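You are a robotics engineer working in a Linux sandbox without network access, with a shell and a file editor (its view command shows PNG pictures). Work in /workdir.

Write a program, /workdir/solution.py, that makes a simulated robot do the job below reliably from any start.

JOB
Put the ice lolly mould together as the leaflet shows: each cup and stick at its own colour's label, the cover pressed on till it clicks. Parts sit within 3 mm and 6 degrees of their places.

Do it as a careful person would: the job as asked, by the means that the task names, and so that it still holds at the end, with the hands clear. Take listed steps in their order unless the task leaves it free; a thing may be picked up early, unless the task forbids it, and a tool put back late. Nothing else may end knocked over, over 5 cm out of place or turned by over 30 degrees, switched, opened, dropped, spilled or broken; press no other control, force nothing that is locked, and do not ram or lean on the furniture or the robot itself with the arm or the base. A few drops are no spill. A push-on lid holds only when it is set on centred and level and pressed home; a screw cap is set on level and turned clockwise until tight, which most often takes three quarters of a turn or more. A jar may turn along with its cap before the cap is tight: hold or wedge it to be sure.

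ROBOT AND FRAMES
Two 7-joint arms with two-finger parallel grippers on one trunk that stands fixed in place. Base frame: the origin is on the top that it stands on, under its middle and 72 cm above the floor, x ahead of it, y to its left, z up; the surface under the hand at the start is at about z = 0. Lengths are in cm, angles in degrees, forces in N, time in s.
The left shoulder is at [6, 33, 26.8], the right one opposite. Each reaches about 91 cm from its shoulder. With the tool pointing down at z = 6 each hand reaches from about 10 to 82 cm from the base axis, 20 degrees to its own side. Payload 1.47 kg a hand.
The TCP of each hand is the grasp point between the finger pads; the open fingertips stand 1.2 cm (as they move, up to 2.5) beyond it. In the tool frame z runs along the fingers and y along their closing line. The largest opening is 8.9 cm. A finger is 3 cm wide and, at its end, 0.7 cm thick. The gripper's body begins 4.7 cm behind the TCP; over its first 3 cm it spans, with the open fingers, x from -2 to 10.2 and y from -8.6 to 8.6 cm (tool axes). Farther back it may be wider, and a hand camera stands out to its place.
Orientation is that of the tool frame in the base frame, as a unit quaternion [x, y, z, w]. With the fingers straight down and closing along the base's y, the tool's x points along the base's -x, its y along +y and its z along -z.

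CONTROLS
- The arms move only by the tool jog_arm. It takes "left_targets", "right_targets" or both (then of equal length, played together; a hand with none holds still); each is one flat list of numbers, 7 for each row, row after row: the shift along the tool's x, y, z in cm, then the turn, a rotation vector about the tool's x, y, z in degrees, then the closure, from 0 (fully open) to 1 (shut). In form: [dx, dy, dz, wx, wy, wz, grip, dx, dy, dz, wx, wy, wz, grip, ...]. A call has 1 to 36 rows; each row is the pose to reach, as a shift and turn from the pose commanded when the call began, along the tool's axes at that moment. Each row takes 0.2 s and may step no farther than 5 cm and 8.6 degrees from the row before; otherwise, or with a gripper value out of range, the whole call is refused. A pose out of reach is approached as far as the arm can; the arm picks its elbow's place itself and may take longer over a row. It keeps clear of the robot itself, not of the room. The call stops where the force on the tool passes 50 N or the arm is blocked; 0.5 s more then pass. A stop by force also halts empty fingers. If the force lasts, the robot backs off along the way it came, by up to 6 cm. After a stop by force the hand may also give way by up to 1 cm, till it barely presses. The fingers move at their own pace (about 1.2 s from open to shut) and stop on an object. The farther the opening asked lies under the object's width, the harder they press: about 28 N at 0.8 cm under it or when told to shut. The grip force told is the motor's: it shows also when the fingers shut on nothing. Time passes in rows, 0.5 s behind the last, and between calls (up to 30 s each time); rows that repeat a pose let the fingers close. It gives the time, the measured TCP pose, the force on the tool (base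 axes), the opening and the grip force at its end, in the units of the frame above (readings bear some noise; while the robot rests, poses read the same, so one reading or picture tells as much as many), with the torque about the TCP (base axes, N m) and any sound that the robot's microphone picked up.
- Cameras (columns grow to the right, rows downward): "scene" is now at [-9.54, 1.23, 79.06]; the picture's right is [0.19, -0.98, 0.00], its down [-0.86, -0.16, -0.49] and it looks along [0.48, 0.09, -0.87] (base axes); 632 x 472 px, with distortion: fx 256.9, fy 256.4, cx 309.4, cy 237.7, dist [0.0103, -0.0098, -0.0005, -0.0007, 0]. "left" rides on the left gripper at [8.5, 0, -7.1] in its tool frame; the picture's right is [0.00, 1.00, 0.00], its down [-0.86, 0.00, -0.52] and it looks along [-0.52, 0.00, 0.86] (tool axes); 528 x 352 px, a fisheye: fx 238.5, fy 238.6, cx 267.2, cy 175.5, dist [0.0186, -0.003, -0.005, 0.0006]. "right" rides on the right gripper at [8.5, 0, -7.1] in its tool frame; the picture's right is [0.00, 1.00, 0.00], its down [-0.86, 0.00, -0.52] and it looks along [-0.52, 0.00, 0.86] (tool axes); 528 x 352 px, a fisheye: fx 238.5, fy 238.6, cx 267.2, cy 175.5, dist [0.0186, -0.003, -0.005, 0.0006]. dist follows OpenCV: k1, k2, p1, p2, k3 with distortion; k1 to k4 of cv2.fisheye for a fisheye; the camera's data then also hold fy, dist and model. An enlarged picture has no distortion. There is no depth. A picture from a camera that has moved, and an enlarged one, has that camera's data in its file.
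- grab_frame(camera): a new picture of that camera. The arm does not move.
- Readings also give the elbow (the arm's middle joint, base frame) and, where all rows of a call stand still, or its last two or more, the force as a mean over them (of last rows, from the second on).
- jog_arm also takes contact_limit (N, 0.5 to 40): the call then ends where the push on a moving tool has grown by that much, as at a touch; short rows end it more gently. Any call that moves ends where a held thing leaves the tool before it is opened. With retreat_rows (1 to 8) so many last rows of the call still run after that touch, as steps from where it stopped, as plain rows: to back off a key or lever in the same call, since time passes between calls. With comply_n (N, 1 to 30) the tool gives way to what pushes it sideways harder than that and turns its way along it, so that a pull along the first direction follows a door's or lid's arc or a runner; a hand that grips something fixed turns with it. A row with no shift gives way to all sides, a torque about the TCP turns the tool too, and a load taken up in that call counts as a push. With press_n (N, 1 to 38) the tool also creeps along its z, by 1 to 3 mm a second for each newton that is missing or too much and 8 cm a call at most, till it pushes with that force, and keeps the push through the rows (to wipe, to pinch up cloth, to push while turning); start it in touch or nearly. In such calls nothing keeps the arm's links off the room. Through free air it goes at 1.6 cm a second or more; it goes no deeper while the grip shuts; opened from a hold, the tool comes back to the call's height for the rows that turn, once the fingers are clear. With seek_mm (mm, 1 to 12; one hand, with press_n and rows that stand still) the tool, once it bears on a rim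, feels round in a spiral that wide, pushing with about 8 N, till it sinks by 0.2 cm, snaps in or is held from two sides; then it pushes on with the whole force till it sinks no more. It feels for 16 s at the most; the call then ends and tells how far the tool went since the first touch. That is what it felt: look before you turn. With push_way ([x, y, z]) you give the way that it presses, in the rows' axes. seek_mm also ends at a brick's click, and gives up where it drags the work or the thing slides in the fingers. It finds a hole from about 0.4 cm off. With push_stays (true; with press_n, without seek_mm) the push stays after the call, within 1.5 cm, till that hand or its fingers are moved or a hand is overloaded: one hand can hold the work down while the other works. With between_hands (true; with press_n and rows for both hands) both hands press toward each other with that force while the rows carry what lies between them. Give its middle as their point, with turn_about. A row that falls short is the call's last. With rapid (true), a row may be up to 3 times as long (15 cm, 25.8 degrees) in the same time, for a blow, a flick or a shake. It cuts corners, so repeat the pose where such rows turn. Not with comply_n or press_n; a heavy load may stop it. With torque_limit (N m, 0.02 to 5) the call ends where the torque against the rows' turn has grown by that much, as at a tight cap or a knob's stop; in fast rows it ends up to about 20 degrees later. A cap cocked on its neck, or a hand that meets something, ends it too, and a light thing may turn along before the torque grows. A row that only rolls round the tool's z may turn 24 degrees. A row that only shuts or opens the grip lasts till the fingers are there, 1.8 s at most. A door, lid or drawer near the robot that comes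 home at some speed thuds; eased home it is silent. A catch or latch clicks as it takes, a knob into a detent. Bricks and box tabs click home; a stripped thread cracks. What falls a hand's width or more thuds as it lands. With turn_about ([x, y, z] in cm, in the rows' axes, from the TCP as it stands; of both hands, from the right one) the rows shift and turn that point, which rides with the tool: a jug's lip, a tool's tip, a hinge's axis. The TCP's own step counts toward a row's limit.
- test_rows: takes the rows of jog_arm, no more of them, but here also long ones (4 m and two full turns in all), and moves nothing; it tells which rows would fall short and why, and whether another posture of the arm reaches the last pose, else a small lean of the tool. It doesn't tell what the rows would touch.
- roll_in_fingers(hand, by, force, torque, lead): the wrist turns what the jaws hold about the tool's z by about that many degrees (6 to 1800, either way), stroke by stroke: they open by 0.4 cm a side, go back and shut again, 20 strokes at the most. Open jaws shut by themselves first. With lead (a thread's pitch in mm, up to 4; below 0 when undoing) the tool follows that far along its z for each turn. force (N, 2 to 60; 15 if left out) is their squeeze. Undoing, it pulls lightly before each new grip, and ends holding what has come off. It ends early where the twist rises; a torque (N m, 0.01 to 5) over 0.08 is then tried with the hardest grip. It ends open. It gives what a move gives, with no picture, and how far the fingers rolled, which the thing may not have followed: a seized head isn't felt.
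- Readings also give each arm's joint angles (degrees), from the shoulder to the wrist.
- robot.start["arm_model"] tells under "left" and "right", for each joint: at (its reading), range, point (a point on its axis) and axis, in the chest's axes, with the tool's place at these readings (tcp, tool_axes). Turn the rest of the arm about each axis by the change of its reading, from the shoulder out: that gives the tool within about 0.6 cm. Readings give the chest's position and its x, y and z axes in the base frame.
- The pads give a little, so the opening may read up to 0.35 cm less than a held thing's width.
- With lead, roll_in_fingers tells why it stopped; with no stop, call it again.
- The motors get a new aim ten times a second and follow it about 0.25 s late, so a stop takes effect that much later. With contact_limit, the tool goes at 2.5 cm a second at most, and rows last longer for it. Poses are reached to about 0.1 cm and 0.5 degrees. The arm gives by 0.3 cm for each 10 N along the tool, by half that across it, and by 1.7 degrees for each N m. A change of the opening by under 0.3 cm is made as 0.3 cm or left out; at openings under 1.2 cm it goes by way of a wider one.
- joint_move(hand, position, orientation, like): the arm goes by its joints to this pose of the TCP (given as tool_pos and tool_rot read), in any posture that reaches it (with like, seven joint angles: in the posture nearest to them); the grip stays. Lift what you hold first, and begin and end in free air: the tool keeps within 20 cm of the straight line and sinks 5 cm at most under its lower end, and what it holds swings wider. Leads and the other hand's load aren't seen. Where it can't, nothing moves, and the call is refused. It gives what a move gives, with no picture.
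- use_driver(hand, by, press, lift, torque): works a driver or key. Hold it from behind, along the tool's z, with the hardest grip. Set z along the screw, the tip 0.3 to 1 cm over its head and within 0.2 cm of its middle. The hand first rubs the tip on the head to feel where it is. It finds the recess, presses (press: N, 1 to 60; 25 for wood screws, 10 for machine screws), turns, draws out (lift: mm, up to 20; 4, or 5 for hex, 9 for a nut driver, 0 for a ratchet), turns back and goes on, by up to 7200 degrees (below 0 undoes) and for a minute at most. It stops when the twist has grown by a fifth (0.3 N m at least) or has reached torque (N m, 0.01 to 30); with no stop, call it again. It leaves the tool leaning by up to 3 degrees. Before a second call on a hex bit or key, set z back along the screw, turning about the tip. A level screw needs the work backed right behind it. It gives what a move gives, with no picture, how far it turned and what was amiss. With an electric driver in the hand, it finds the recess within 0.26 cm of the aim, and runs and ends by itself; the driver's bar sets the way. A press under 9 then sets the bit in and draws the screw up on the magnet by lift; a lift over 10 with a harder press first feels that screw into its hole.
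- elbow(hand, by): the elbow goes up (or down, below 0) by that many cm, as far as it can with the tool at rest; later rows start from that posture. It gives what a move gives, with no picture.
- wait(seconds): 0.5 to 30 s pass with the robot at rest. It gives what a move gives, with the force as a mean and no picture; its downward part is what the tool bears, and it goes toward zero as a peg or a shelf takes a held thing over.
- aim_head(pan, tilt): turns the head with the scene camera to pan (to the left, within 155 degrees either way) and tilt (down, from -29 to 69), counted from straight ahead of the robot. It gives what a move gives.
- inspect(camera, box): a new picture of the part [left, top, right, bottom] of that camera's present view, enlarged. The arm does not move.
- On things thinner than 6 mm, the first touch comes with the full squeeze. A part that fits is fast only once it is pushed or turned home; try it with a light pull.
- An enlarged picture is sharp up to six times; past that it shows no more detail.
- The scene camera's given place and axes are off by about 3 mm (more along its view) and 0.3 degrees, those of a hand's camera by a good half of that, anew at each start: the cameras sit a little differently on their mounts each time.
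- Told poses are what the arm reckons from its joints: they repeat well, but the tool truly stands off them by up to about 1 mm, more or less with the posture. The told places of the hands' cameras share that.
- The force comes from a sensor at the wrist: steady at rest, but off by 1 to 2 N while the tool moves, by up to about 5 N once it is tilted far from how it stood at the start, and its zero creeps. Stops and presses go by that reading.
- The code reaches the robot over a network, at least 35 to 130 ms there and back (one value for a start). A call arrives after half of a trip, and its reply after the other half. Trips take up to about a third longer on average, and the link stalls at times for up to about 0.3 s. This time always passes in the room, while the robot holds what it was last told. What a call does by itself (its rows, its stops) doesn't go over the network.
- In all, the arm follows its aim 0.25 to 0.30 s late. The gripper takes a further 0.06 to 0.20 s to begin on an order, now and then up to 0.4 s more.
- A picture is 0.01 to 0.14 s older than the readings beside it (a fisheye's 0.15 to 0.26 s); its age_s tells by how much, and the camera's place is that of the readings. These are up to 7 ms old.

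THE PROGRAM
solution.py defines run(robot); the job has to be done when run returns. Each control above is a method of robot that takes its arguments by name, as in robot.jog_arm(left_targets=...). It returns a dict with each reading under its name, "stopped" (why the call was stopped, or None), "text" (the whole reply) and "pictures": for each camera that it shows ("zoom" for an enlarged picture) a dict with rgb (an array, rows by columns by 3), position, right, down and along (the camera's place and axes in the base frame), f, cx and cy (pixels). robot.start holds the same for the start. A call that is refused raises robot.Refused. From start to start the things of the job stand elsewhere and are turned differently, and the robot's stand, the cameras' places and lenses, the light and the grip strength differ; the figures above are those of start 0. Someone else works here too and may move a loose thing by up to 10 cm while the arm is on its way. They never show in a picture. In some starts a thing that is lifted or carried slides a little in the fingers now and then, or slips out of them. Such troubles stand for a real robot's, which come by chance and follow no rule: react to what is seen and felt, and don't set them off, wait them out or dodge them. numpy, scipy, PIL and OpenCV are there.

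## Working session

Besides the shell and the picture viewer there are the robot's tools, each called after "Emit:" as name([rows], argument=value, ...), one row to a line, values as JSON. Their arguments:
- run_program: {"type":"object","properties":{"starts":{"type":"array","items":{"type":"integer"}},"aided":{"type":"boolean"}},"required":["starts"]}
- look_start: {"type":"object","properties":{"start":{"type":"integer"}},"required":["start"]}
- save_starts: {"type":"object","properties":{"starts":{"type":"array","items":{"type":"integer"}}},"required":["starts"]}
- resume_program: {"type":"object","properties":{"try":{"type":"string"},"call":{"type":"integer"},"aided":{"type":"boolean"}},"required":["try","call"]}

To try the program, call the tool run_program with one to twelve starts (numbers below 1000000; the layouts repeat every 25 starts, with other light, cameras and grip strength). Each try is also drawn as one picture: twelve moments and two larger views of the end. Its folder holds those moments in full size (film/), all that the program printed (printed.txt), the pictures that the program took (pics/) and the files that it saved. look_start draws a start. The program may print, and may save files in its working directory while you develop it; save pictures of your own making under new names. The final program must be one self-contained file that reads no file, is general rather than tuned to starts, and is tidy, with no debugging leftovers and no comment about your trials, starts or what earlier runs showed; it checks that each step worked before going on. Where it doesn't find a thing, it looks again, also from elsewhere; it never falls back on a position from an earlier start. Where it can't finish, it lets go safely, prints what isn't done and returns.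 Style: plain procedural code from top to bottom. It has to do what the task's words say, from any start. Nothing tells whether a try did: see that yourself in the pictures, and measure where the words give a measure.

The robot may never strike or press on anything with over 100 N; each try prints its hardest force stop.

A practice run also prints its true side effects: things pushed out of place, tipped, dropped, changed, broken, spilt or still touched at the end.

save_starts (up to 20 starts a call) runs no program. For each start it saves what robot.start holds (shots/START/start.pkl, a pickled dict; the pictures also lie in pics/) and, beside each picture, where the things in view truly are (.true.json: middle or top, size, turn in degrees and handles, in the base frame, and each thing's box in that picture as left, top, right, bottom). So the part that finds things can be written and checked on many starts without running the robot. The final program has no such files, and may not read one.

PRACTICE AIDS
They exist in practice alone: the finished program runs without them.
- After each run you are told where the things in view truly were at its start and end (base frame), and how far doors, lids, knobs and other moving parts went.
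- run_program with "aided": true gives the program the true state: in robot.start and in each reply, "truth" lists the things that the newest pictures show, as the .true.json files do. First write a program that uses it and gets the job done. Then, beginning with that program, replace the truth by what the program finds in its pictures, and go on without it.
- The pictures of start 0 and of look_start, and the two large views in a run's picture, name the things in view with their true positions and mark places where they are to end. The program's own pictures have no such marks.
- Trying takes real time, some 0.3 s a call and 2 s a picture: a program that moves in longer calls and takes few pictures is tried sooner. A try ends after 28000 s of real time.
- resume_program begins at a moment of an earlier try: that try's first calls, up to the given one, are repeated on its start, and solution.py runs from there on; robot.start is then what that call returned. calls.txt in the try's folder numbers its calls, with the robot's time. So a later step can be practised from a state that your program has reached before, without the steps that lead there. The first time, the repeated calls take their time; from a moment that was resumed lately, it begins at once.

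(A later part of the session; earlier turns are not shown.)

```bash
cd /workdir && cat src/p3_finding.py
```

```text
# ---------------------------------------------------------------- finding things anywhere on the table

# The table's plane is searched on this grid.
CORNER, CELL = np.array([-25.0, -100.0]), 0.25
GRID = np.moveaxis(np.mgrid[:560, :800], 0, -1) * CELL + CORNER


def plan_view(picture, colour, height, stride=1):
    """A colour's map laid over the grid at this height, and where the picture covers the grid."""
    grid = GRID[::stride, ::stride]
    if (height, stride) not in picture:
        picture[height, stride] = project(picture, np.dstack([grid, np.full(grid.shape[:2], height)]))
    pixels = picture[height, stride]
    return read(tint(picture, colour), pixels), in_frame(picture, pixels)


def find_table(picture):
    """The table's far right corner, where the walls meet, as a pose whose x points through the far wall."""
    redness, covered = plan_view(picture, 'red', 0.0, 2)
    near = covered & (np.linalg.norm(GRID[::2, ::2] - [30, 0], axis=-1) < 40)
    wood = covered & (np.abs(redness - np.percentile(redness[near], 75)) < 0.09)
    wood = cv2.morphologyEx(wood.astype(np.uint8), cv2.MORPH_OPEN, np.ones((7, 7)))
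    _, patches, stats, _ = cv2.connectedComponentsWithStats(wood)
    points = GRID[::2, ::2][(patches > 0) & (stats[patches, 4] > 300)]

    def sharpness(yaw):
        along = points @ turn(z=yaw)[:2, :2] + np.random.default_rng(0).uniform(-0.25, 0.25, points.shape)
        return sum(np.square(np.diff(np.histogram(a, np.arange(-200, 200))[0])).sum() for a in along.T)

    yaw = max(np.arange(-90, 0), key=sharpness)
    facing = min(turn(z=yaw), turn(z=yaw + 90), key=lambda pose: np.ptp(points @ pose[:2, 0]))
    points = points @ facing[:2, :2]
    return facing @ shift(points[:, 0].max(), points[:, 1].min())


def straddles(corners, pitch=2.0):
    """Pairs of points just within and just beyond the edges of a flat face."""
    normal = np.cross(corners[1] - corners[0], corners[2] - corners[1])
    pairs = []
    for a, b in zip(corners, np.roll(corners, -1, 0)):
        outward = unit(np.cross(b - a, normal))
        count = max(round(np.linalg.norm(b - a) / pitch), 1)
        pairs += [a + (b - a) * (k + 0.5) / count + np.outer([-0.7, 0.7], outward) for k in range(count)]
    return np.array(pairs)


# For each large thing: the colour that sets it off, by how much, and where.
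OUTLINES = {
    'leaflet': ('grey', 0.2, straddles(np.array([[-21, -9.5, 0], [21, -9.5, 0], [21, 5.3, 26.5], [-21, 5.3, 26.5]]), 4)),
    'rack': ('grey', 0.25, np.vstack([straddles(ring(12.0, 3.6, 0, RACK_TOP))]
                                     + [straddles(ring(1.43, 2.53, 0, RACK_TOP, x=x))[:, ::-1] for x in HOLES])),
    'cover': ('grey', 0.6, straddles(ring(11.7, 2.8, 0, COVER_TOP))),
    'stand': ('wood', 0.7, straddles(ring(10.5, 2.8, 0, STAND_TOP))),
}


def large_guesses(picture, kind):
    """The likeliest poses of a large thing, from the contrast along its outline."""
    colour, contrast, pairs = OUTLINES[kind]
    layers = {}
    for z in set(pairs[..., 2].round(1).ravel()):
        values, covered = plan_view(picture, colour, z, 2)
        layers[z] = np.pad(np.where(covered, values / contrast, np.nan), 60, constant_values=np.nan)
    rows, columns = GRID[::2, ::2].shape[:2]
    yaws, scores = np.arange(-180, 0, 3), []
    for yaw in yaws:
        cells = np.round(carry(turn(z=yaw), pairs)[..., :2] / (2 * CELL)).astype(int) + 60
        score = np.zeros((rows // 2, columns // 2), np.float32)
        for cell, heights in zip(cells, pairs[..., 2].round(1)):
            inner, outer = (layers[z][i:i + rows:2, j:j + columns:2] for (i, j), z in zip(cell, heights))
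            score += np.fmin(np.fmax(inner - outer, 0), 1)
        scores.append(score / len(pairs))
    scores, guesses = np.array(scores), []
    for _ in range(5):
        k, i, j = np.unravel_index(np.argmax(scores), scores.shape)
        guesses.append((scores[k, i, j], on_table(*GRID[4 * i, 4 * j], yaws[k])))
        scores[:, max(i - 2, 0):i + 3, max(j - 2, 0):j + 3] = 0
    return guesses


def resting(kind, tipped):
    """The pose in which a part that is tipped this way touches the table, with its middle over the origin."""
    points = carry(tipped, corners_of(SHAPES[kind]))
    return shift(*-(points.min(0) + points.max(0))[:2] / 2, -points[:, 2].min()) @ tipped


# How the coloured parts may rest: their kind, their pose, which of their solids show, and the turn that repeats it.
RESTS = [('cup', np.eye(4), slice(None), 180), ('cup', resting('cup', turn(x=180)), slice(None), 180),
         ('cup', resting('cup', turn(y=85.4)), slice(None), 360), ('cup', resting('cup', turn(x=84.1)), slice(None), 360),
         ('stick', shift(z=STAND_TOP - BLADE), slice(0, 2), 180),
         ('stick', resting('stick', turn(y=-104.3)), slice(None), 360)]


def silhouette(picture, bodies, pose, centre, size):
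    """A square of the grid round `centre` that shows what these solids hide of the table."""
    eye, canvas = picture['position'], np.zeros((size, size), np.uint8)
    for body in bodies:
        rays = carry(pose, body['points']) - eye
        cells = (eye[:2] + rays[:, :2] * eye[2] / np.maximum(-rays[:, 2:], 1) - centre) / CELL + (size - 1) / 2
        cv2.fillConvexPoly(canvas, cv2.convexHull(np.round(16 * cells[:, ::-1]).astype(np.int32)), 1, shift=4)
    return canvas


def small_guesses(picture, colour):
    """For each patch of a colour: how well the part that suits it best covers it, its kind and its pose."""
    values, covered = plan_view(picture, colour, 0.0)
    mask = cv2.morphologyEx((covered & (values > 0.4)).astype(np.uint8), cv2.MORPH_CLOSE, np.ones((3, 3)))
    count, patches, stats, centres = cv2.connectedComponentsWithStats(mask)
    eye, guesses = picture['position'], []
    for k in 1 + np.argsort(-stats[1:, 4])[:8]:
        if stats[k, 4] * CELL ** 2 < 7:
            break
        size = int(np.clip(2 * stats[k, 2:4].max(), 60, 240))
        patch = cv2.getRectSubPix((patches == k).astype(np.float32), (size, size), tuple(centres[k]))
        centre, options = CORNER + CELL * centres[k, ::-1], []
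        for kind, rest, shown, period in RESTS:
            nearer = 1 - carry(rest, SHAPES[kind]['solids'][0]['points']).mean(0)[2] / eye[2]
            for yaw in range(0, period, 12):
                pose = on_table(*eye[:2] + (centre - eye[:2]) * nearer, yaw) @ rest
                for _ in range(2):
                    drawn = silhouette(picture, SHAPES[kind]['solids'][shown], pose, centre, size)
                    sums = cv2.moments(drawn)
                    off = np.array([sums['m01'], sums['m10']]) / (sums['m00'] + 1e-6) - (size - 1) / 2
                    pose = shift(*-off * CELL * nearer) @ pose
                options.append((np.minimum(drawn, patch).sum() / np.maximum(drawn, patch).sum(), kind, pose))
        guesses.append(sorted(options, key=lambda option: -option[0]))
    return guesses


# ---------------------------------------------------------------- finding a part that lies askew


def patch_rays(picture, colour, lookalikes, random):
    """Lines of sight into the largest patch of a colour that the lookalikes do not account for, and round it.

    Gives the rays and their weights, which add up to 1 within the patch and are negative round it.
    """
    def widened(mask, cells):
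        return cv2.dilate(mask.astype(np.uint8), np.ones((2 * cells + 1,) * 2)) > 0

    def rays_to(spots):
        return unit(np.column_stack([spots, np.zeros(len(spots))]) - picture['position'])

    values, covered = plan_view(picture, colour, 0.0)
    mask = covered & (values > 0.4)
    accounted = mask.copy()
    accounted[mask] = np.isfinite(free_lengths(picture['position'], rays_to(GRID[mask]), lookalikes))
    covered &= ~widened(accounted, 3)
    mask &= covered
    _, patches = cv2.connectedComponents(widened(mask, 5).astype(np.uint8))
    inside = mask & (patches == np.argmax(np.bincount(patches[mask], minlength=1)))
    around = covered & widened(inside, 7) & ~widened(mask, 1)
    if min(inside.sum(), around.sum()) * CELL ** 2 < 4:
        return None
    spots = np.vstack([random.choice(GRID[inside], 150), random.choice(GRID[around], 250)])
    return rays_to(spots), np.repeat([1 / 150, -around.sum() / inside.sum() / 250], [150, 250])


def cover_scores(kind, places, turns, eye, rays, weights, lengths):
    """How well a part covers a patch, and no more, at each of many poses; the rays are free for these lengths."""
    origins = np.einsum('ni,nij->jn', eye - places, turns)[..., None].astype(np.float32)
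    rates = 1 / (np.moveaxis(turns, 2, 0).astype(np.float32) @ rays.T.astype(np.float32) + 1e-9)
    shown = np.zeros(rates.shape[1:], bool)
    for centre, half in SHAPES[kind]['blocks']:
        ends = [((centre[:3, 3] + side * half).astype(np.float32)[:, None, None] - origins) * rates for side in (-1, 1)]
        shown |= np.minimum(*ends).max(0) < np.minimum(np.maximum(*ends).min(0), lengths.astype(np.float32))
    return shown @ weights


def askew_guesses(kind, views, random):
    """The poses in which a part best covers its patches in several views: each an eye, rays, weights and lengths."""
    aims = [unit(rays[weights > 0].mean(0)) for _, rays, weights, _ in views]
    across = [np.eye(3) - np.outer(aim, aim) for aim in aims]
    centre = np.linalg.solve(sum(across) + 1e-6 * np.eye(3), sum(a @ view[0] for a, view in zip(across, views)))
    middles, turns, middle = centre[None], Rotation.identity(1), middle_of(SHAPES[kind])
    for keep, brood, spread in [(150, 2500, 1.0)] + [(int(150 * s ** 1.2), 12, s) for s in np.geomspace(1, 0.12, 14)]:
        parents, noise = np.repeat(np.arange(len(middles)), brood), random.normal(size=(len(middles) * brood, 6))
        noise[::brood] = 0
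        middles = middles[parents] + 0.6 * spread * noise[:, :3]
        turns = Rotation.from_rotvec(noise[:, 3:] * (3 if brood > keep > 100 else 0.25 * spread)) * turns[parents]
        scores = np.mean([cover_scores(kind, middles - turns.apply(middle), turns.as_matrix(), *view) for view in views], 0)
        if brood == 12:
            best = scores.reshape(-1, brood).argmax(1) + brood * np.arange(len(scores) // brood)
        else:
            best = np.arange(len(scores))
        best = best[np.argsort(-scores[best])[:keep]]
        middles, turns, scores = middles[best], turns[best], scores[best]
    return [(score, shift(*at) @ turn(*way) @ shift(*-middle))
            for score, at, way in zip(scores, middles, turns.as_rotvec(degrees=True))]
```

```bash
cd /workdir && cat src/p4_arms.py
```

```text
# ---------------------------------------------------------------- what is known

HANDS = ('left', 'right')
rig = {}      # the robot, the model of each arm, the table and the closure last asked of each hand
now = {}      # the newest readings
things = {}   # the pose of each thing that has been found and is not held, by name
places = {}   # where each part belongs, in the rack's frame
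mounted = []  # the parts that have been put there
loads = {}    # for a hand that holds a part: the part's name and its pose in the tool frame
lost = set()  # the things that are no longer where they were last seen
askew = set()  # the parts that do not rest flat on the table
sounds = []   # what the microphone has picked up


class Setback(Exception):
    """A step has not worked."""


class Blocked(Setback):
    """An arm cannot go where it should, and has stayed where it was."""


def kind_of(name):
    return name.split()[-1]


def colour_of(name):
    return name.split()[0] if ' ' in name else None


def other(hand):
    return HANDS[hand == 'left']


def tool(hand):
    pose = shift(*now[hand + '_tool_pos'])
    pose[:3, :3] = Rotation.from_quat(now[hand + '_tool_rot']).as_matrix()
    return pose


def joints(hand):
    return np.array(now[hand + '_joint angles'], float)


def width(hand):
    return now[hand + '_grip_width']


# ---------------------------------------------------------------- the arms and the room they need

# The right arm as rods (link, from, to, radius), measured from the shoulder with the joints at FOLDED.
# The left arm is its mirror image.
FOLDED = np.array([0, 0, 0, 180, 0, 0, 0.0])
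RODS = ((0, (0, -1.5, 0), (0, 5, 0), 5.0), (1, (0, 8.5, 0), (0, 8.5, 9), 5.0), (1, (0, 8.5, 9), (0, 0, 15), 5.0),
        (2, (0, 0, 15), (0, 0, 23), 4.7), (2, (5.2, 2, 29.3), (5.2, -7.5, 29.3), 4.6),
        (3, (5.2, -8, 29.3), (13, -8, 19), 4.5), (3, (13, -8, 19), (13, 2, 17), 4.5),
        (4, (13, 0, 17), (13, 0, 7), 4.5), (4, (13, -4.5, 4), (13, -4.5, -5), 3.9),
        (5, (13, 1.5, -5), (20.6, 0, -3.5), 4.1), (5, (20.6, 0, -3.5), (20.6, 0, -13), 4.1))
MAST = (((0, 0, 1), (0, 0, 3), 6.5), ((-9, 0, 9), (5.5, 0, 9), 3.6), ((-1, 0, 11), (-16, 0, 72), 3.8),
        ((-16, 0, 76), (-11, 0, 80), 8.0))
ARM_ROOM, HAND_ROOM, WAY_ROOM = 1.5, 0.5, 1.2
LOOSE_TOP = 10.0  # nothing that may be moved about stands higher
# The walls stand this far off the table; the side wall gives way to a barred window behind its jamb.
WALL, JAMB, BARS = 1.5, -61.0, 8.0


def beads(start, end, radius):
    """A rod as a row of spheres: x, y, z and radius."""
    count = 2 + int(np.linalg.norm(np.subtract(end, start)) / radius)
    return np.linspace([*start, radius], [*end, radius], count)


def hand_spheres(opening):
    tip, gap = tip_reach(opening), opening / 2
    finger = [(x, gap + 0.35, tip - back, 0.35) for x in (-1.25, 0, 1.25) for back in (0.35, 1.5, 2.7, 3.85)]
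    finger += [(0, gap + 0.8, tip - 1.5, 0.65), (0, gap + 0.8, tip - 2.7, 0.65), (0, gap + 1.3, tip - 4.4, 1.4)]
    side = [(0, gap + 2.8, tip - 6.3, 1.5), (0, gap / 2 + 3.6, -6.8, 1.7), (0, 1.7, -6.8, 2.6), (0, 1.3, -10, 3.2)]
    middle = [(0, 0, -13, 4.0), (-3.8, 0, -9.8, 2.4), (9.5, 0, -8, 2.4), (6, 0, -10.5, 1.5)]
    half = np.vstack([finger, np.add(side, [0, 0, 0, HAND_ROOM])])
    return np.vstack([half, half * [1, -1, 1, 1], np.add(middle, [0, 0, 0, HAND_ROOM])])


def links(arm, angles):
    """For each row of joint angles, the poses of the seven links and of the tool."""
    pose, poses = np.eye(4), []
    for j in range(7):
        step = np.tile(np.eye(4), (len(angles), 1, 1))
        turns = np.outer(angles[:, j] - arm['at'][j], arm['axis'][j])
        step[:, :3, :3] = Rotation.from_rotvec(turns, degrees=True).as_matrix()
        step[:, :3, 3] = arm['point'][j] - step[:, :3, :3] @ arm['point'][j]
        pose = pose @ step
        poses.append(pose)
    return np.stack(poses + [pose @ arm['tool']], 1)


def model_arm(hand):
    model, chest = now['arm_model'][hand], shift(*now['chest position'])
    chest[:3, :3] = np.transpose(now['chest axes'])
    axes = np.array(model['axis']) @ chest[:3, :3].T
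    arm = {'at': np.array(model['at']), 'range': np.array(model['range']), 'point': carry(chest, model['point']),
           'axis': axes / np.linalg.norm(axes, axis=1, keepdims=True), 'tool': tool(hand),
           'side': np.sign(axes[0, 2]), 'link': [], 'spheres': []}
    folded = inverse(links(arm, FOLDED[None])[0]) @ shift(*arm['point'][0])
    for link, start, end, radius in RODS:
        for sphere in beads(start, end, radius + ARM_ROOM):
            arm['link'].append(link)
            arm['spheres'].append([*carry(folded[link], sphere[:3] * [1, arm['side'], 1]), sphere[3]])
    return arm


def spheres(hand, angles, opening, load=None):
    """For each row of joint angles, the centres of spheres that fill the arm and its load; their radii and links."""
    arm, local = rig[hand], [hand_spheres(opening)]
    for centre, half in SHAPES[kind_of(load[0])]['blocks'] if load else ():
        corners = list(itertools.product(*[np.linspace(-h, h, 2 + int(h / 1.5)) for h in half]))
        local.append(np.column_stack([carry(load[1] @ centre, corners), np.zeros(len(corners))]))
    local = np.vstack([arm['spheres']] + local)
    link = np.array(arm['link'] + [7] * (len(local) - len(arm['link'])))
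    poses = links(arm, angles)[:, link]
    return np.einsum('nsij,sj->nsi', poses[..., :3, :3], local[:, :3]) + poses[..., :3, 3], local[:, 3], link


def clearance(hand, angles, opening, load=None, target=None, mate=None, floor=0.0):
    """For each row of joint angles, the room that is left round the arm, and round the hand with its load.

    The thing named `target` does not count. `mate` holds the postures of the other arm, if not its present one.
    """
    centres, radii, link = spheres(hand, angles, opening, load)
    x, y, z = np.moveaxis(carry(inverse(rig['table']), centres), -1, 0)
    gaps = np.min([z - floor, WALL - x, y + BARS, np.hypot(np.maximum(JAMB - x, 0), np.maximum(y + WALL, 0))], 0)
    low = z - radii < 33
    for name, pose in things.items():
        for centre, half in SHAPES[kind_of(name)]['blocks'] if name != target else ():
            beyond = np.abs(carry(inverse(pose @ centre), centres[low])) - half
            gap = np.linalg.norm(np.maximum(beyond, 0), axis=1) + np.minimum(beyond.max(1), 0)
            gaps[low] = np.minimum(gaps[low], gap)
    fixed = [beads(*carry(turn(z=now['head pan, tilt'][0]), rod[:2]), rod[2]) for rod in MAST]
    fixed += [beads(rig[side]['point'][0] * [1, 1, 0], rig[side]['point'][0], 7.5) for side in HANDS]
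    for posture in [joints(other(hand))] if mate is None else mate:
        balls, sizes, _ = spheres(other(hand), posture[None], width(other(hand)), loads.get(other(hand)))
        fixed.append(np.column_stack([balls[0], sizes]))
    fixed = np.vstack(fixed)
    for k in np.flatnonzero(link >= 1):
        others = fixed if link[k] >= 3 else fixed[np.linalg.norm(fixed[:, :2] - rig[hand]['point'][0, :2], axis=1) > 1]
        gaps[:, k] = np.minimum(gaps[:, k], (cdist(centres[:, k], others[:, :3]) - others[:, 3]).min(1))
    upper, lower = link <= 2, link >= 5
    between = np.linalg.norm(centres[:, lower, None] - centres[:, None, upper], axis=-1) - radii[upper] + ARM_ROOM
    gaps[:, lower] = np.minimum(gaps[:, lower], between.min(2))
    gaps -= radii
    return gaps[:, link < 7].min(1), gaps[:, link == 7].min(1)


def solve(arm, angles, goals, rounds):
    """Leads each row of joint angles to its goal for the tool; also tells which got there within their ranges."""
    for _ in range(rounds):
        poses = links(arm, angles)
        tips = poses[:, 7, :3, 3]
        twist = Rotation.from_matrix(goals[:, :3, :3] @ poses[:, 7, :3, :3].transpose(0, 2, 1)).as_rotvec()
        error = np.hstack([(goals[:, :3, 3] - tips) / 30, twist])
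        axes = np.einsum('njab,jb->nja', poses[:, :7, :3, :3], arm['axis'])
        points = np.einsum('njab,jb->nja', poses[:, :7, :3, :3], arm['point']) + poses[:, :7, :3, 3]
        rates = np.concatenate([np.cross(axes, tips[:, None] - points) / 30, axes], 2)
        step = (rates @ np.linalg.solve(rates.transpose(0, 2, 1) @ rates + 1e-3 * np.eye(6), error[..., None]))[..., 0]
        angles = angles + np.degrees(step / np.maximum(1, np.abs(step).max(1, keepdims=True) / 0.5))
        angles[:, 6] = (angles[:, 6] + 180) % 360 - 180
    margin = np.array([8, 4, 8, 2, 8, 6, 10])
    inside = ((angles > arm['range'][:, 0] + margin) & (angles < arm['range'][:, 1] - margin)).all(1)
    return angles, inside & (angles[:, 3] > 38) & (np.abs(error).max(1) < 1e-3)


def rate_ways(hand, ways, opening, load=None, target=None, mate=None, tries=30):
    """Finds postures for each way, which is a row of tool poses to be passed in straight lines.

    Gives the cost of each way (infinite where it is blocked or out of reach) and the joint angles at its poses.
    Where a way leads down, the load is meant to touch and does not count. After setbacks chance has a part in
    the costs, so that a new attempt goes about it differently.
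    """
    arm, ways, random = rig[hand], np.array(ways), rig['random']
    goals = np.repeat(ways, tries, 0)
    wrists = goals[:, 0, :3, 3] - 20 * goals[:, 0, :3, 2] - arm['point'][0]
    seeds = np.tile([0, -10, 0, 120, 0, 70, 0.0], (len(goals), 1))
    seeds[2::6, 3:6], seeds[5::6, 3:6] = (150, 160, -60), (150, -160, -60)
    wild = np.tile(np.linspace(0, 1.4, tries), len(ways))[:, None]
    swivel = 45 * wild * random.normal(size=(len(goals), 1))
    seeds += swivel * [1, 0, -1, 0, 0, 0, 0] + wild * random.normal(size=seeds.shape) * [15, 20, 15, 10, 30, 15, 90]
    seeds[:, 0] += arm['side'] * heading(wrists.T)
    seeds[1::tries] = joints(hand)
    angles, good = solve(arm, seeds, goals[:, 0], 25)
    costs = (np.abs(angles - joints(hand)) @ [2, 2, 2, 1, 1, 1, 0.5] + np.abs(angles) @ [0, 0, 1, 0, 2, 0, 0]) / 100
    rows, room = np.flatnonzero(good), np.full(len(goals), 4.0)
    postures = np.repeat(angles[:, None], ways.shape[1], 1)
    for k in range(ways.shape[1]):
        if len(rows):
            before = postures[rows, max(k - 1, 0)]
            postures[rows, k], good = solve(arm, before, goals[rows, k], 6)
            aloft = ways[0, k, 2, 3] > ways[0, 0, 2, 3] - 1
            arm_room, hand_room = clearance(hand, postures[rows, k], opening, load if aloft else None, target, mate)
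            room[rows] = np.minimum(room[rows], np.minimum(arm_room, 2 * hand_room + 1))
            rows = rows[good & (np.abs(postures[rows, k] - before).max(1) < 45) & (arm_room > 0) & (hand_room > 0.05)]
    costs = np.where(np.isin(np.arange(len(goals)), rows), costs + 4 - room, np.inf).reshape(len(ways), tries)
    costs += 1.5 * rig['setbacks'] * (random.uniform(size=costs.shape) + 2 * random.uniform(size=(len(ways), 1)))
    return costs.min(1), postures[costs.argmin(1) + tries * np.arange(len(ways))]


def is_free(hand, goal, target):
    """Whether there is room for the hand at a pose that it is to reach in a straight line."""
    angles, _ = solve(rig[hand], joints(hand)[None], goal[None], 12)
    return min(clearance(hand, angles, width(hand), None, target))[0] > -0.3


def line(start, end, count=4):
    """Poses from one to another, for poses that are turned alike."""
    return list(np.linspace(start, end, count))


def route(hand, goal):
    """Postures between which the joints can move in straight lines from the present one to `goal`; a load stays low."""
    limits, random, ends = (rig[hand]['range'] + [10, -10]).T, rig['random'], np.array([joints(hand), goal])
    ceiling = 45 + 8 * rig['setbacks'] if hand in loads else np.inf

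    def room(angles):
        return np.min([*clearance(hand, angles, width(hand), loads.get(hand), floor=LOOSE_TOP),
                       ceiling - links(rig[hand], angles)[:, 7, 2, 3]], 0)

    def free_part(a, b):
        angles = np.linspace(a, b, 2 + int(np.abs(b - a) @ [1, 1, 0.7, 0.7, 0.4, 0.4, 0.2] / 2.5))
        needed = np.minimum((end_room - 0.1 + 0.03 * cdist(angles, ends)).min(1), WAY_ROOM)
        for k in range(0, len(angles), 25):
            free = room(angles[k:k + 25]) >= needed[k:k + 25]
            if not free.all():
                return angles[max(k + np.argmin(free) - 3, 0)], False
        return b, True

    end_room, trees = room(ends), [[end] for end in ends[:, None]]
    for attempt in range(400):
        aim = ends[1]
        if attempt:
            aim = ends[0] + random.uniform(size=7 if attempt % 3 == 0 else 1) * (ends[1] - ends[0])
            aim = np.clip(aim + random.uniform(3, min(10 + attempt, 60)) * random.normal(size=7), *limits)
        for tree in trees[::-1 if attempt % 2 else 1]:
            branch = min(tree, key=lambda branch: np.linalg.norm(branch[-1] - aim))
            aim, arrived = free_part(branch[-1], aim)
            tree.append(np.vstack([branch, aim]))
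        if arrived:
            rest, stops = list(trees[0][-1][1:]) + list(trees[1][-1][-2::-1]), [ends[0]]
            while rest:
                k = next((k for k in range(len(rest) - 1, 0, -1) if free_part(stops[-1], rest[k])[1]), 0)
                stops, rest = stops + [rest[k]], rest[k + 1:]
            return stops
    raise Blocked(f'the {hand} arm finds no free way')


# ---------------------------------------------------------------- moving


def call(control, **arguments):
    try:
        reply = getattr(rig['robot'], control)(**arguments)
    except rig['robot'].Refused as refusal:
        raise Blocked(f'{control} was refused: {refusal}') from None
    now.update(reply)
    sounds.extend(line for line in reply['text'].splitlines() if line.startswith('heard'))
    return reply


def is_holding(hand, across):
    return max(across - 0.45, across / 2) < width(hand)


def check_loads():
    for hand, (name, pose) in list(loads.items()):
        if not is_holding(hand, rig[hand]['holding']):
            del loads[hand]
            things[name] = shift(*(tool(hand) @ pose)[:2, 3])
            lost.add(name)
            raise Setback(f'the {name} has slipped out of the fingers')


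def swing(hand, angles, halvings=2):
    """Moves the joints straight to a posture; in two halves, if the whole is refused."""
    pose = links(rig[hand], angles[None])[0, 7]
    try:
        reply = call('joint_move', hand=hand, position=pose[:3, 3].tolist(), like=angles.tolist(),
                     orientation=Rotation.from_matrix(pose[:3, :3]).as_quat().tolist())
    except Blocked:
        if not halvings:
            raise
        for part_way in ((joints(hand) + angles) / 2, angles):
            swing(hand, part_way, halvings - 1)
        return
    rig[hand]['aim'] = tool(hand) if reply['stopped'] else pose
    check_loads()
    if reply['stopped'] or apart(tool(hand), pose)[0] > 1:
        raise Setback(f'the {hand} arm was stopped on its way: {reply["stopped"]}')


def travel(hand, goal):
    stops = route(hand, goal)
    for start, end in zip(stops, stops[1:]):
        count = 1 + int((np.abs(end - start) / [45, 45, 45, 45, 70, 70, 180]).max())
        for angles in np.linspace(start, end, count + 1)[1:]:
            swing(hand, angles)


def slide(hand, goal, pace=2.0, **limits):
    """Moves the tool in a straight line, by `pace` for each row."""
    step = inverse(rig[hand]['aim']) @ goal
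    move = np.r_[step[:3, 3], turn_of(step)]
    count = min(1 + int(max(np.linalg.norm(move[:3]) / pace, np.linalg.norm(move[3:]) / 5)), 36)
    rows = [[*move * (k + 1) / count, rig[hand]['closure']] for k in range(count)]
    reply = call('jog_arm', **{hand + '_targets': np.ravel(rows).tolist()}, **limits)
    rig[hand]['aim'] = tool(hand) if reply['stopped'] else goal
    check_loads()
    return reply


def set_opening(hand, opening):
    rig[hand]['closure'] = float(np.clip(1 - opening / OPEN, 0, 1))
    call('jog_arm', **{hand + '_targets': [0, 0, 0, 0, 0, 0, rig[hand]['closure']] * 2})


def rise(hand, height=14.0):
    """Lifts a hand straight up until its fingertips and what it holds are at least this high."""
    centres, radii, link = spheres(hand, joints(hand)[None], width(hand), loads.get(hand))
    lacking = height - (centres[0, :, 2] - radii)[link == 7].min()
    if lacking > 0.5:
        slide(hand, shift(z=lacking) @ tool(hand))


def park(hand, mate=()):
    """Raises an arm on its own side, where it hides nothing and leaves room for these postures of the other."""
    options = np.array([[pan, lean, 0, 45 + lean, 0, 135, roll] for pan in range(-140, 141, 10)
                        for lean in (-15, 0) for roll in (np.clip(joints(hand)[6], -150, 150), -90, 0, 90)], float)
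    costs = 1 + np.abs(options - joints(hand)).sum(1) / 100
    if tool(hand)[2, 3] > 55:
        options, costs = np.vstack([joints(hand), options]), np.r_[0, costs]
    room = np.minimum(*clearance(hand, options, width(hand), loads.get(hand), mate=[joints(other(hand)), *mate]))
    best = options[np.argmin(costs + np.abs(options[:, 0] + 25) / 30 - 4 * np.minimum(room, 2.5))]
    if np.abs(best - joints(hand)).max() > 12:
        rise(hand)
        travel(hand, best)


def best_way(hand, ways, opening, load=None, target=None, mate=None):
    """Of several ways, the cheapest: its cost, its number and the joint angles at its poses."""
    costs, postures = rate_ways(hand, ways, opening, load, target, mate)
    best = int(np.argmin(costs))
    return costs[best], best, postures[best]


def start_way(hand, ways, opening, target=None, extra=0.0):
    """Parks the other arm and goes to the start of the best of these ways; gives its number, or None."""
    for mate in ([], None):
        costs, postures = rate_ways(hand, ways, opening, loads.get(hand), target, mate)
        best = int(np.argmin(costs + extra))
        if not np.isfinite(costs[best]):
            return None
        if mate is not None and other(hand) not in loads:
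            with contextlib.suppress(Blocked):
                park(other(hand), postures[best])
    travel(hand, postures[best, 0])
    return best
```

```bash
cd /workdir && cat src/p5_looking.py
```

```text
# ---------------------------------------------------------------- looking

DOWN = turn(x=180)
SURE = 0.55  # a thing is taken as seen when this share of its edges is found


def calibrate(hand):
    """How far a hand's camera is off its told place, from where it sees the fingers."""
    fingers, share = fit(rig['lenses'][hand], finger_shape(width(hand)), tool(hand), tool(hand),
                         [0.3, 0.3, 0.3, 0.02, 0.02, 0.02], 'dark', reach=0.5)
    return (inverse(tool(hand)) @ fingers)[:3, 3] * (share > 0.25)


def take_picture(camera, centre=None, radius=0.0):
    """A new picture; with `centre`, an enlarged one of what lies within `radius` of it."""
    if centre is None:
        picture = dict(call('grab_frame', camera=camera)['pictures'][camera])
    else:
        lens = rig['lenses'][camera]
        if camera in HANDS:
            centre = carry(rig[camera]['tool'] @ inverse(tool(camera)), centre)
        size = np.array(lens['rgb'].shape[1::-1])
        half = min(lens['f'] * np.arctan2(radius, np.linalg.norm(centre - lens['position'])), size.min() / 2)
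        half = half * (size / size.min() if camera == 'scene' else 1)
        middle = np.clip(project(lens, centre), half, size - half)
        box = np.r_[middle - half, middle + half].round().astype(int).tolist()
        picture = dict(call('inspect', camera=camera, box=box)['pictures']['zoom'])
    if camera in HANDS:
        picture['position'] = picture['position'] - tool(camera)[:3, :3] @ rig[camera]['offset']
    return picture


def close_up(camera, name, pose):
    """An enlarged picture of a thing that is at this pose."""
    shape = SHAPES[kind_of(name)]
    return take_picture(camera, carry(pose, middle_of(shape)), np.linalg.norm(np.ptp(corners_of(shape), axis=0)) / 2)


def shape_of(name, pose):
    if name == 'rack' and 'cover' in mounted:
        return COVERED_RACK
    if kind_of(name) == 'stick' and slope(pose[:3, 2]) < 30:
        return SLOTTED_STICK
    return SHAPES[kind_of(name)]


def screens(name, pose):
    """The shapes and poses of all that may hide a thing which is at this pose."""
    poses = {other_name: other_pose for other_name, other_pose in things.items() if other_name != name}
    if name == 'rack':
        poses.update({part: pose @ places[part] for part in mounted})
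        if 'cover' in mounted:
            del poses['cover']
    poses.update({part: tool(hand) @ held for hand, (part, held) in loads.items() if part != name})
    return ([(SHAPES[kind_of(part)], at) for part, at in poses.items() if np.linalg.norm(at[:2, 3] - pose[:2, 3]) < 30]
            + [(hand_shape(width(hand)), tool(hand)) for hand in HANDS if tool(hand)[2, 3] < 55])


def nearest_way_round(pose, like):
    """The parts look the same after half a turn about their own z."""
    return min(pose, pose @ turn(z=180), key=lambda option: apart(option, like)[1])


def note(name, pose):
    things[name] = pose
    if name == 'rack':
        things.update({part: pose @ places[part] for part in mounted})


def refit(picture, name, pose, reach, freely=False):
    """Fits a thing to its edges. Unless it lies askew, it may only slide and turn about the vertical."""
    shape = shape_of(name, pose)
    spread = [0.7, 0.7, 0.7, 8, 8, 8] if freely or name in askew else [3, 3, 0.1, 0.15, 0.15, 20]
    return fit(picture, shape, pose, shift(*carry(pose, middle_of(shape))), spread, colour_of(name),
               screens(name, pose), reach)


def measure(picture, name):
    """Measures exactly where a thing is, in an enlarged picture."""
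    pose, share = refit(picture, name, things[name], 0.5)
    if share < SURE:
        raise Setback(f'the {name} has been moved')
    note(name, pose)


def lookalikes(name):
    """The shapes and poses of all that may be mistaken for a thing: drawings, labels, and things of its colour."""
    names = ['leaflet'] + ['rack', 'wood stand'] * (name == 'cover')
    names += [part for part in PARTS if colour_of(name) and colour_of(part) == colour_of(name)]
    found = [(SHAPES[kind_of(part)], things[part]) for part in names if part != name and part in things.keys() - lost]
    if name in places and colour_of(name):
        found.append((LABEL, things['rack'] @ shift(places[name][0, 3])))
    return found


def is_plausible(picture, name, pose):
    """Whether a thing at this pose would be on the table and in good view, with no lookalike in its place."""
    shape, eye = shape_of(name, pose), picture['position']
    corners, middle = carry(pose, corners_of(shape)), carry(pose, middle_of(shape))
    x, y, _ = carry(inverse(rig['table']), middle)
    return (-TABLE_SIZE[0] < x < 0 < y < TABLE_SIZE[1] and in_frame(picture, project(picture, corners)).mean() > 0.7
            and screened(eye, corners, screens(name, pose)).mean() < 0.55
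            and not screened(eye, middle[None], lookalikes(name), -1.0)[0])


def locate(picture, name):
    """Seeks a thing all over a picture. Gives its likeliest pose and the share of its edges that show there."""
    if kind_of(name) in OUTLINES:
        starts = [pose for _, pose in large_guesses(picture, kind_of(name))[:4]]
    else:
        starts = []
        for options in small_guesses(picture, colour_of(name)):
            least = max(0.3, options[0][0] - 0.12)
            starts += [pose for overlap, kind, pose in options if kind == kind_of(name) and overlap > least][:4]
    starts = [pose for pose in starts if is_plausible(picture, name, pose)]
    if name in things:
        starts = [things[name]] * (name not in lost) + [nearest_way_round(pose, things[name]) for pose in starts]
    return max((refit(picture, name, pose, 1.0) for pose in starts), key=lambda result: result[1], default=(None, 0.0))


def patch_view(picture, name):
    """Where a picture shows a part's colour: the eye, rays, weights and free lengths that `askew_guesses` takes."""
    found = colour_of(name) and patch_rays(picture, colour_of(name), lookalikes(name), rig['random'])
    if found:
        eye, (rays, weights) = picture['position'], found
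        lengths = free_lengths(eye, rays, screens(name, shift(*spot_of(eye, rays))))
        return eye, rays, weights, np.where(weights > 0, np.inf, np.minimum(lengths, eye[2] / -rays[:, 2]))
    return None


def spot_of(eye, rays, *_):
    return eye - rays.mean(0) * (eye[2] - 4) / rays[:, 2].mean()


def locate_askew(picture, name, views):
    """Seeks a part that may lie anyhow, from its patches in several views, and fits it in the newest picture."""
    fits = [(score, *refit(picture, name, pose, 0.6, True))
            for score, pose in askew_guesses(kind_of(name), views, rig['random'])[:8] if score > 0.5]
    return max(fits, key=lambda result: 2 * result[0] + result[2], default=(0.0, None, 0.0))[1:]


def sight(picture, name):
    """Finds a thing anew where it should show, and tells whether it still is about where it was."""
    pose, share = locate(picture, name)
    if share < SURE:
        lost.add(name)
        raise Setback(f'the {name} is not where it was')
    distance, angle = apart(pose, things[name])
    note(name, pose)
    return distance < 2.5 and angle < 20


def loose_things():
    return [name for name in ['rack', 'wood stand', *PARTS] if name not in mounted + [held for held, _ in loads.values()]]


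def look_round(picture, name):
    """Notes where the things near one are, and those not found so far, as far as the picture shows them well."""
    for neighbour in loose_things():
        known = things.get(neighbour)
        if known is None or neighbour != name and apart(known, things[name])[0] < 22:
            pose, share = locate(picture, neighbour)
            if share > 0.68 and (known is None or apart(pose, known)[0] < 14):
                note(neighbour, pose)


def go_and_look(poses, hands):
    """Brings the hand that gets there most easily to one of these poses; gives that hand, if there is one."""
    ways = [[pose] for pose in poses]
    for hand in sorted(hands, key=lambda hand: best_way(hand, ways, width(hand), loads.get(hand), mate=[])[0]):
        if start_way(hand, ways, width(hand)) is not None:
            return hand
    return None


def recognise(name, pictures):
    """Notes where a thing rests, if one of the pictures shows that; gives the share of its edges that were found."""
    if name in lost:
        askew.discard(name)
    pose, share = max((locate(picture, name) for picture in pictures), key=lambda result: result[1])
    if share > SURE:
        note(name, pose)
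        lost.discard(name)
    return share


def survey(needed):
    """Looks over the table for all loose things, and then from nearer till the needed one is made out well."""
    for hand in HANDS:
        if hand not in loads:
            park(hand)
    last = things[needed][:3, 3] * [1, 1, 0] if needed in things else np.array([35.0, 0, 0])
    pictures = [take_picture('scene', carry(rig['table'], [-40, y, 3]), 32) for y in (25, 55, 85)]
    shares = {name: recognise(name, pictures) for name in loose_things()}
    if shares[needed] > (0.8 + 0.03 * rig['setbacks'] if colour_of(needed) else SURE):
        return
    views = [view for view in (patch_view(picture, needed) for picture in pictures) if view][:1]
    spots = [carry(rig['table'], [x, y, 0]) for x in (-28, -52) for y in (18, 42, 66, 90)]
    spots = sorted([last] + spots, key=lambda spot: np.linalg.norm(spot - last))
    for look in range(12):
        spot = spot_of(*views[-1]) if views and look % 4 < 3 else spots.pop(0) if spots else last
        spot = spot[:2] + rig['random'].uniform(-6, 6, 2) * (look > 0)
        hand = go_and_look([shift(*spot, 26) @ turn(z=yaw) @ DOWN for yaw in range(0, 360, 45)], list(loads) or HANDS)
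        if hand:
            picture = take_picture(hand)
            share, view = recognise(needed, [picture]), patch_view(picture, needed)
            views += [view] if view else []
            if view and len(views) > 1:
                pose, askew_share = locate_askew(picture, needed, views[-3:])
                if askew_share > max(share + 0.08, 0.7):
                    things[needed], share = pose, askew_share
                    askew.add(needed)
                    lost.discard(needed)
            if share > 0.7:
                return
    if needed in lost or needed not in things:
        raise Setback(f'the {needed} is nowhere to be seen')


def read_labels(picture):
    """Notes where each part belongs, if the picture shows the four labels."""
    rack = things['rack']
    side = np.sign(carry(inverse(rack), picture['position'])[1])
    spots = carry(rack, [[(hole + x, side * LABEL_Y, LABEL_Z + z) for x in np.linspace(-1.4, 1.4, 9)
                          for z in (-0.3, 0, 0.3)] for hole in HOLES])
    pixels = project(picture, spots)
    hidden = screened(picture['position'], spots.reshape(-1, 3), screens('rack', rack)).reshape(len(HOLES), -1)
    shown = in_frame(picture, pixels) & ~hidden
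    matches = {colour: (read(tint(picture, colour), pixels) * shown).mean(1) for colour in COLOURS}
    order = max(itertools.permutations(COLOURS), key=lambda order: sum(matches[c][k] for k, c in enumerate(order)))
    own = sorted(matches[colour][k] for k, colour in enumerate(order))
    if own[1] > 0.2 and sum(own) > 0.8 * np.sum(list(matches.values())):
        places['cover'] = shift(z=RACK_TOP)
        for colour, hole in zip(order, HOLES):
            places[colour + ' cup'] = shift(hole, 0, RACK_TOP - CUP_RIM)
            places[colour + ' stick'] = shift(hole, 0, RACK_TOP + COVER_TOP - BLADE)


def find_places():
    """The labels are on one long side of the rack: tries the head's camera, then a hand's from either side."""
    picture = close_up('scene', 'rack', things['rack'])
    read_labels(picture)
    near = np.sign(carry(inverse(things['rack']), picture['position'])[1])
    for side in (-near, near):
        if not places:
            poses = [things['rack'] @ shift(y=side * LABEL_Y) @ turn(z=90 * side + yaw) @ shift(out, 0, 20) @ DOWN
                     for yaw in (-20, 0, 20) for out in rig['random'].uniform([0, 3], [3, 6])]
            hand = go_and_look(poses, HANDS)
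            if hand:
                sight(take_picture(hand), 'rack')
                read_labels(close_up(hand, 'rack', things['rack']))
    if not places:
        raise Setback('the labels cannot be read')
```

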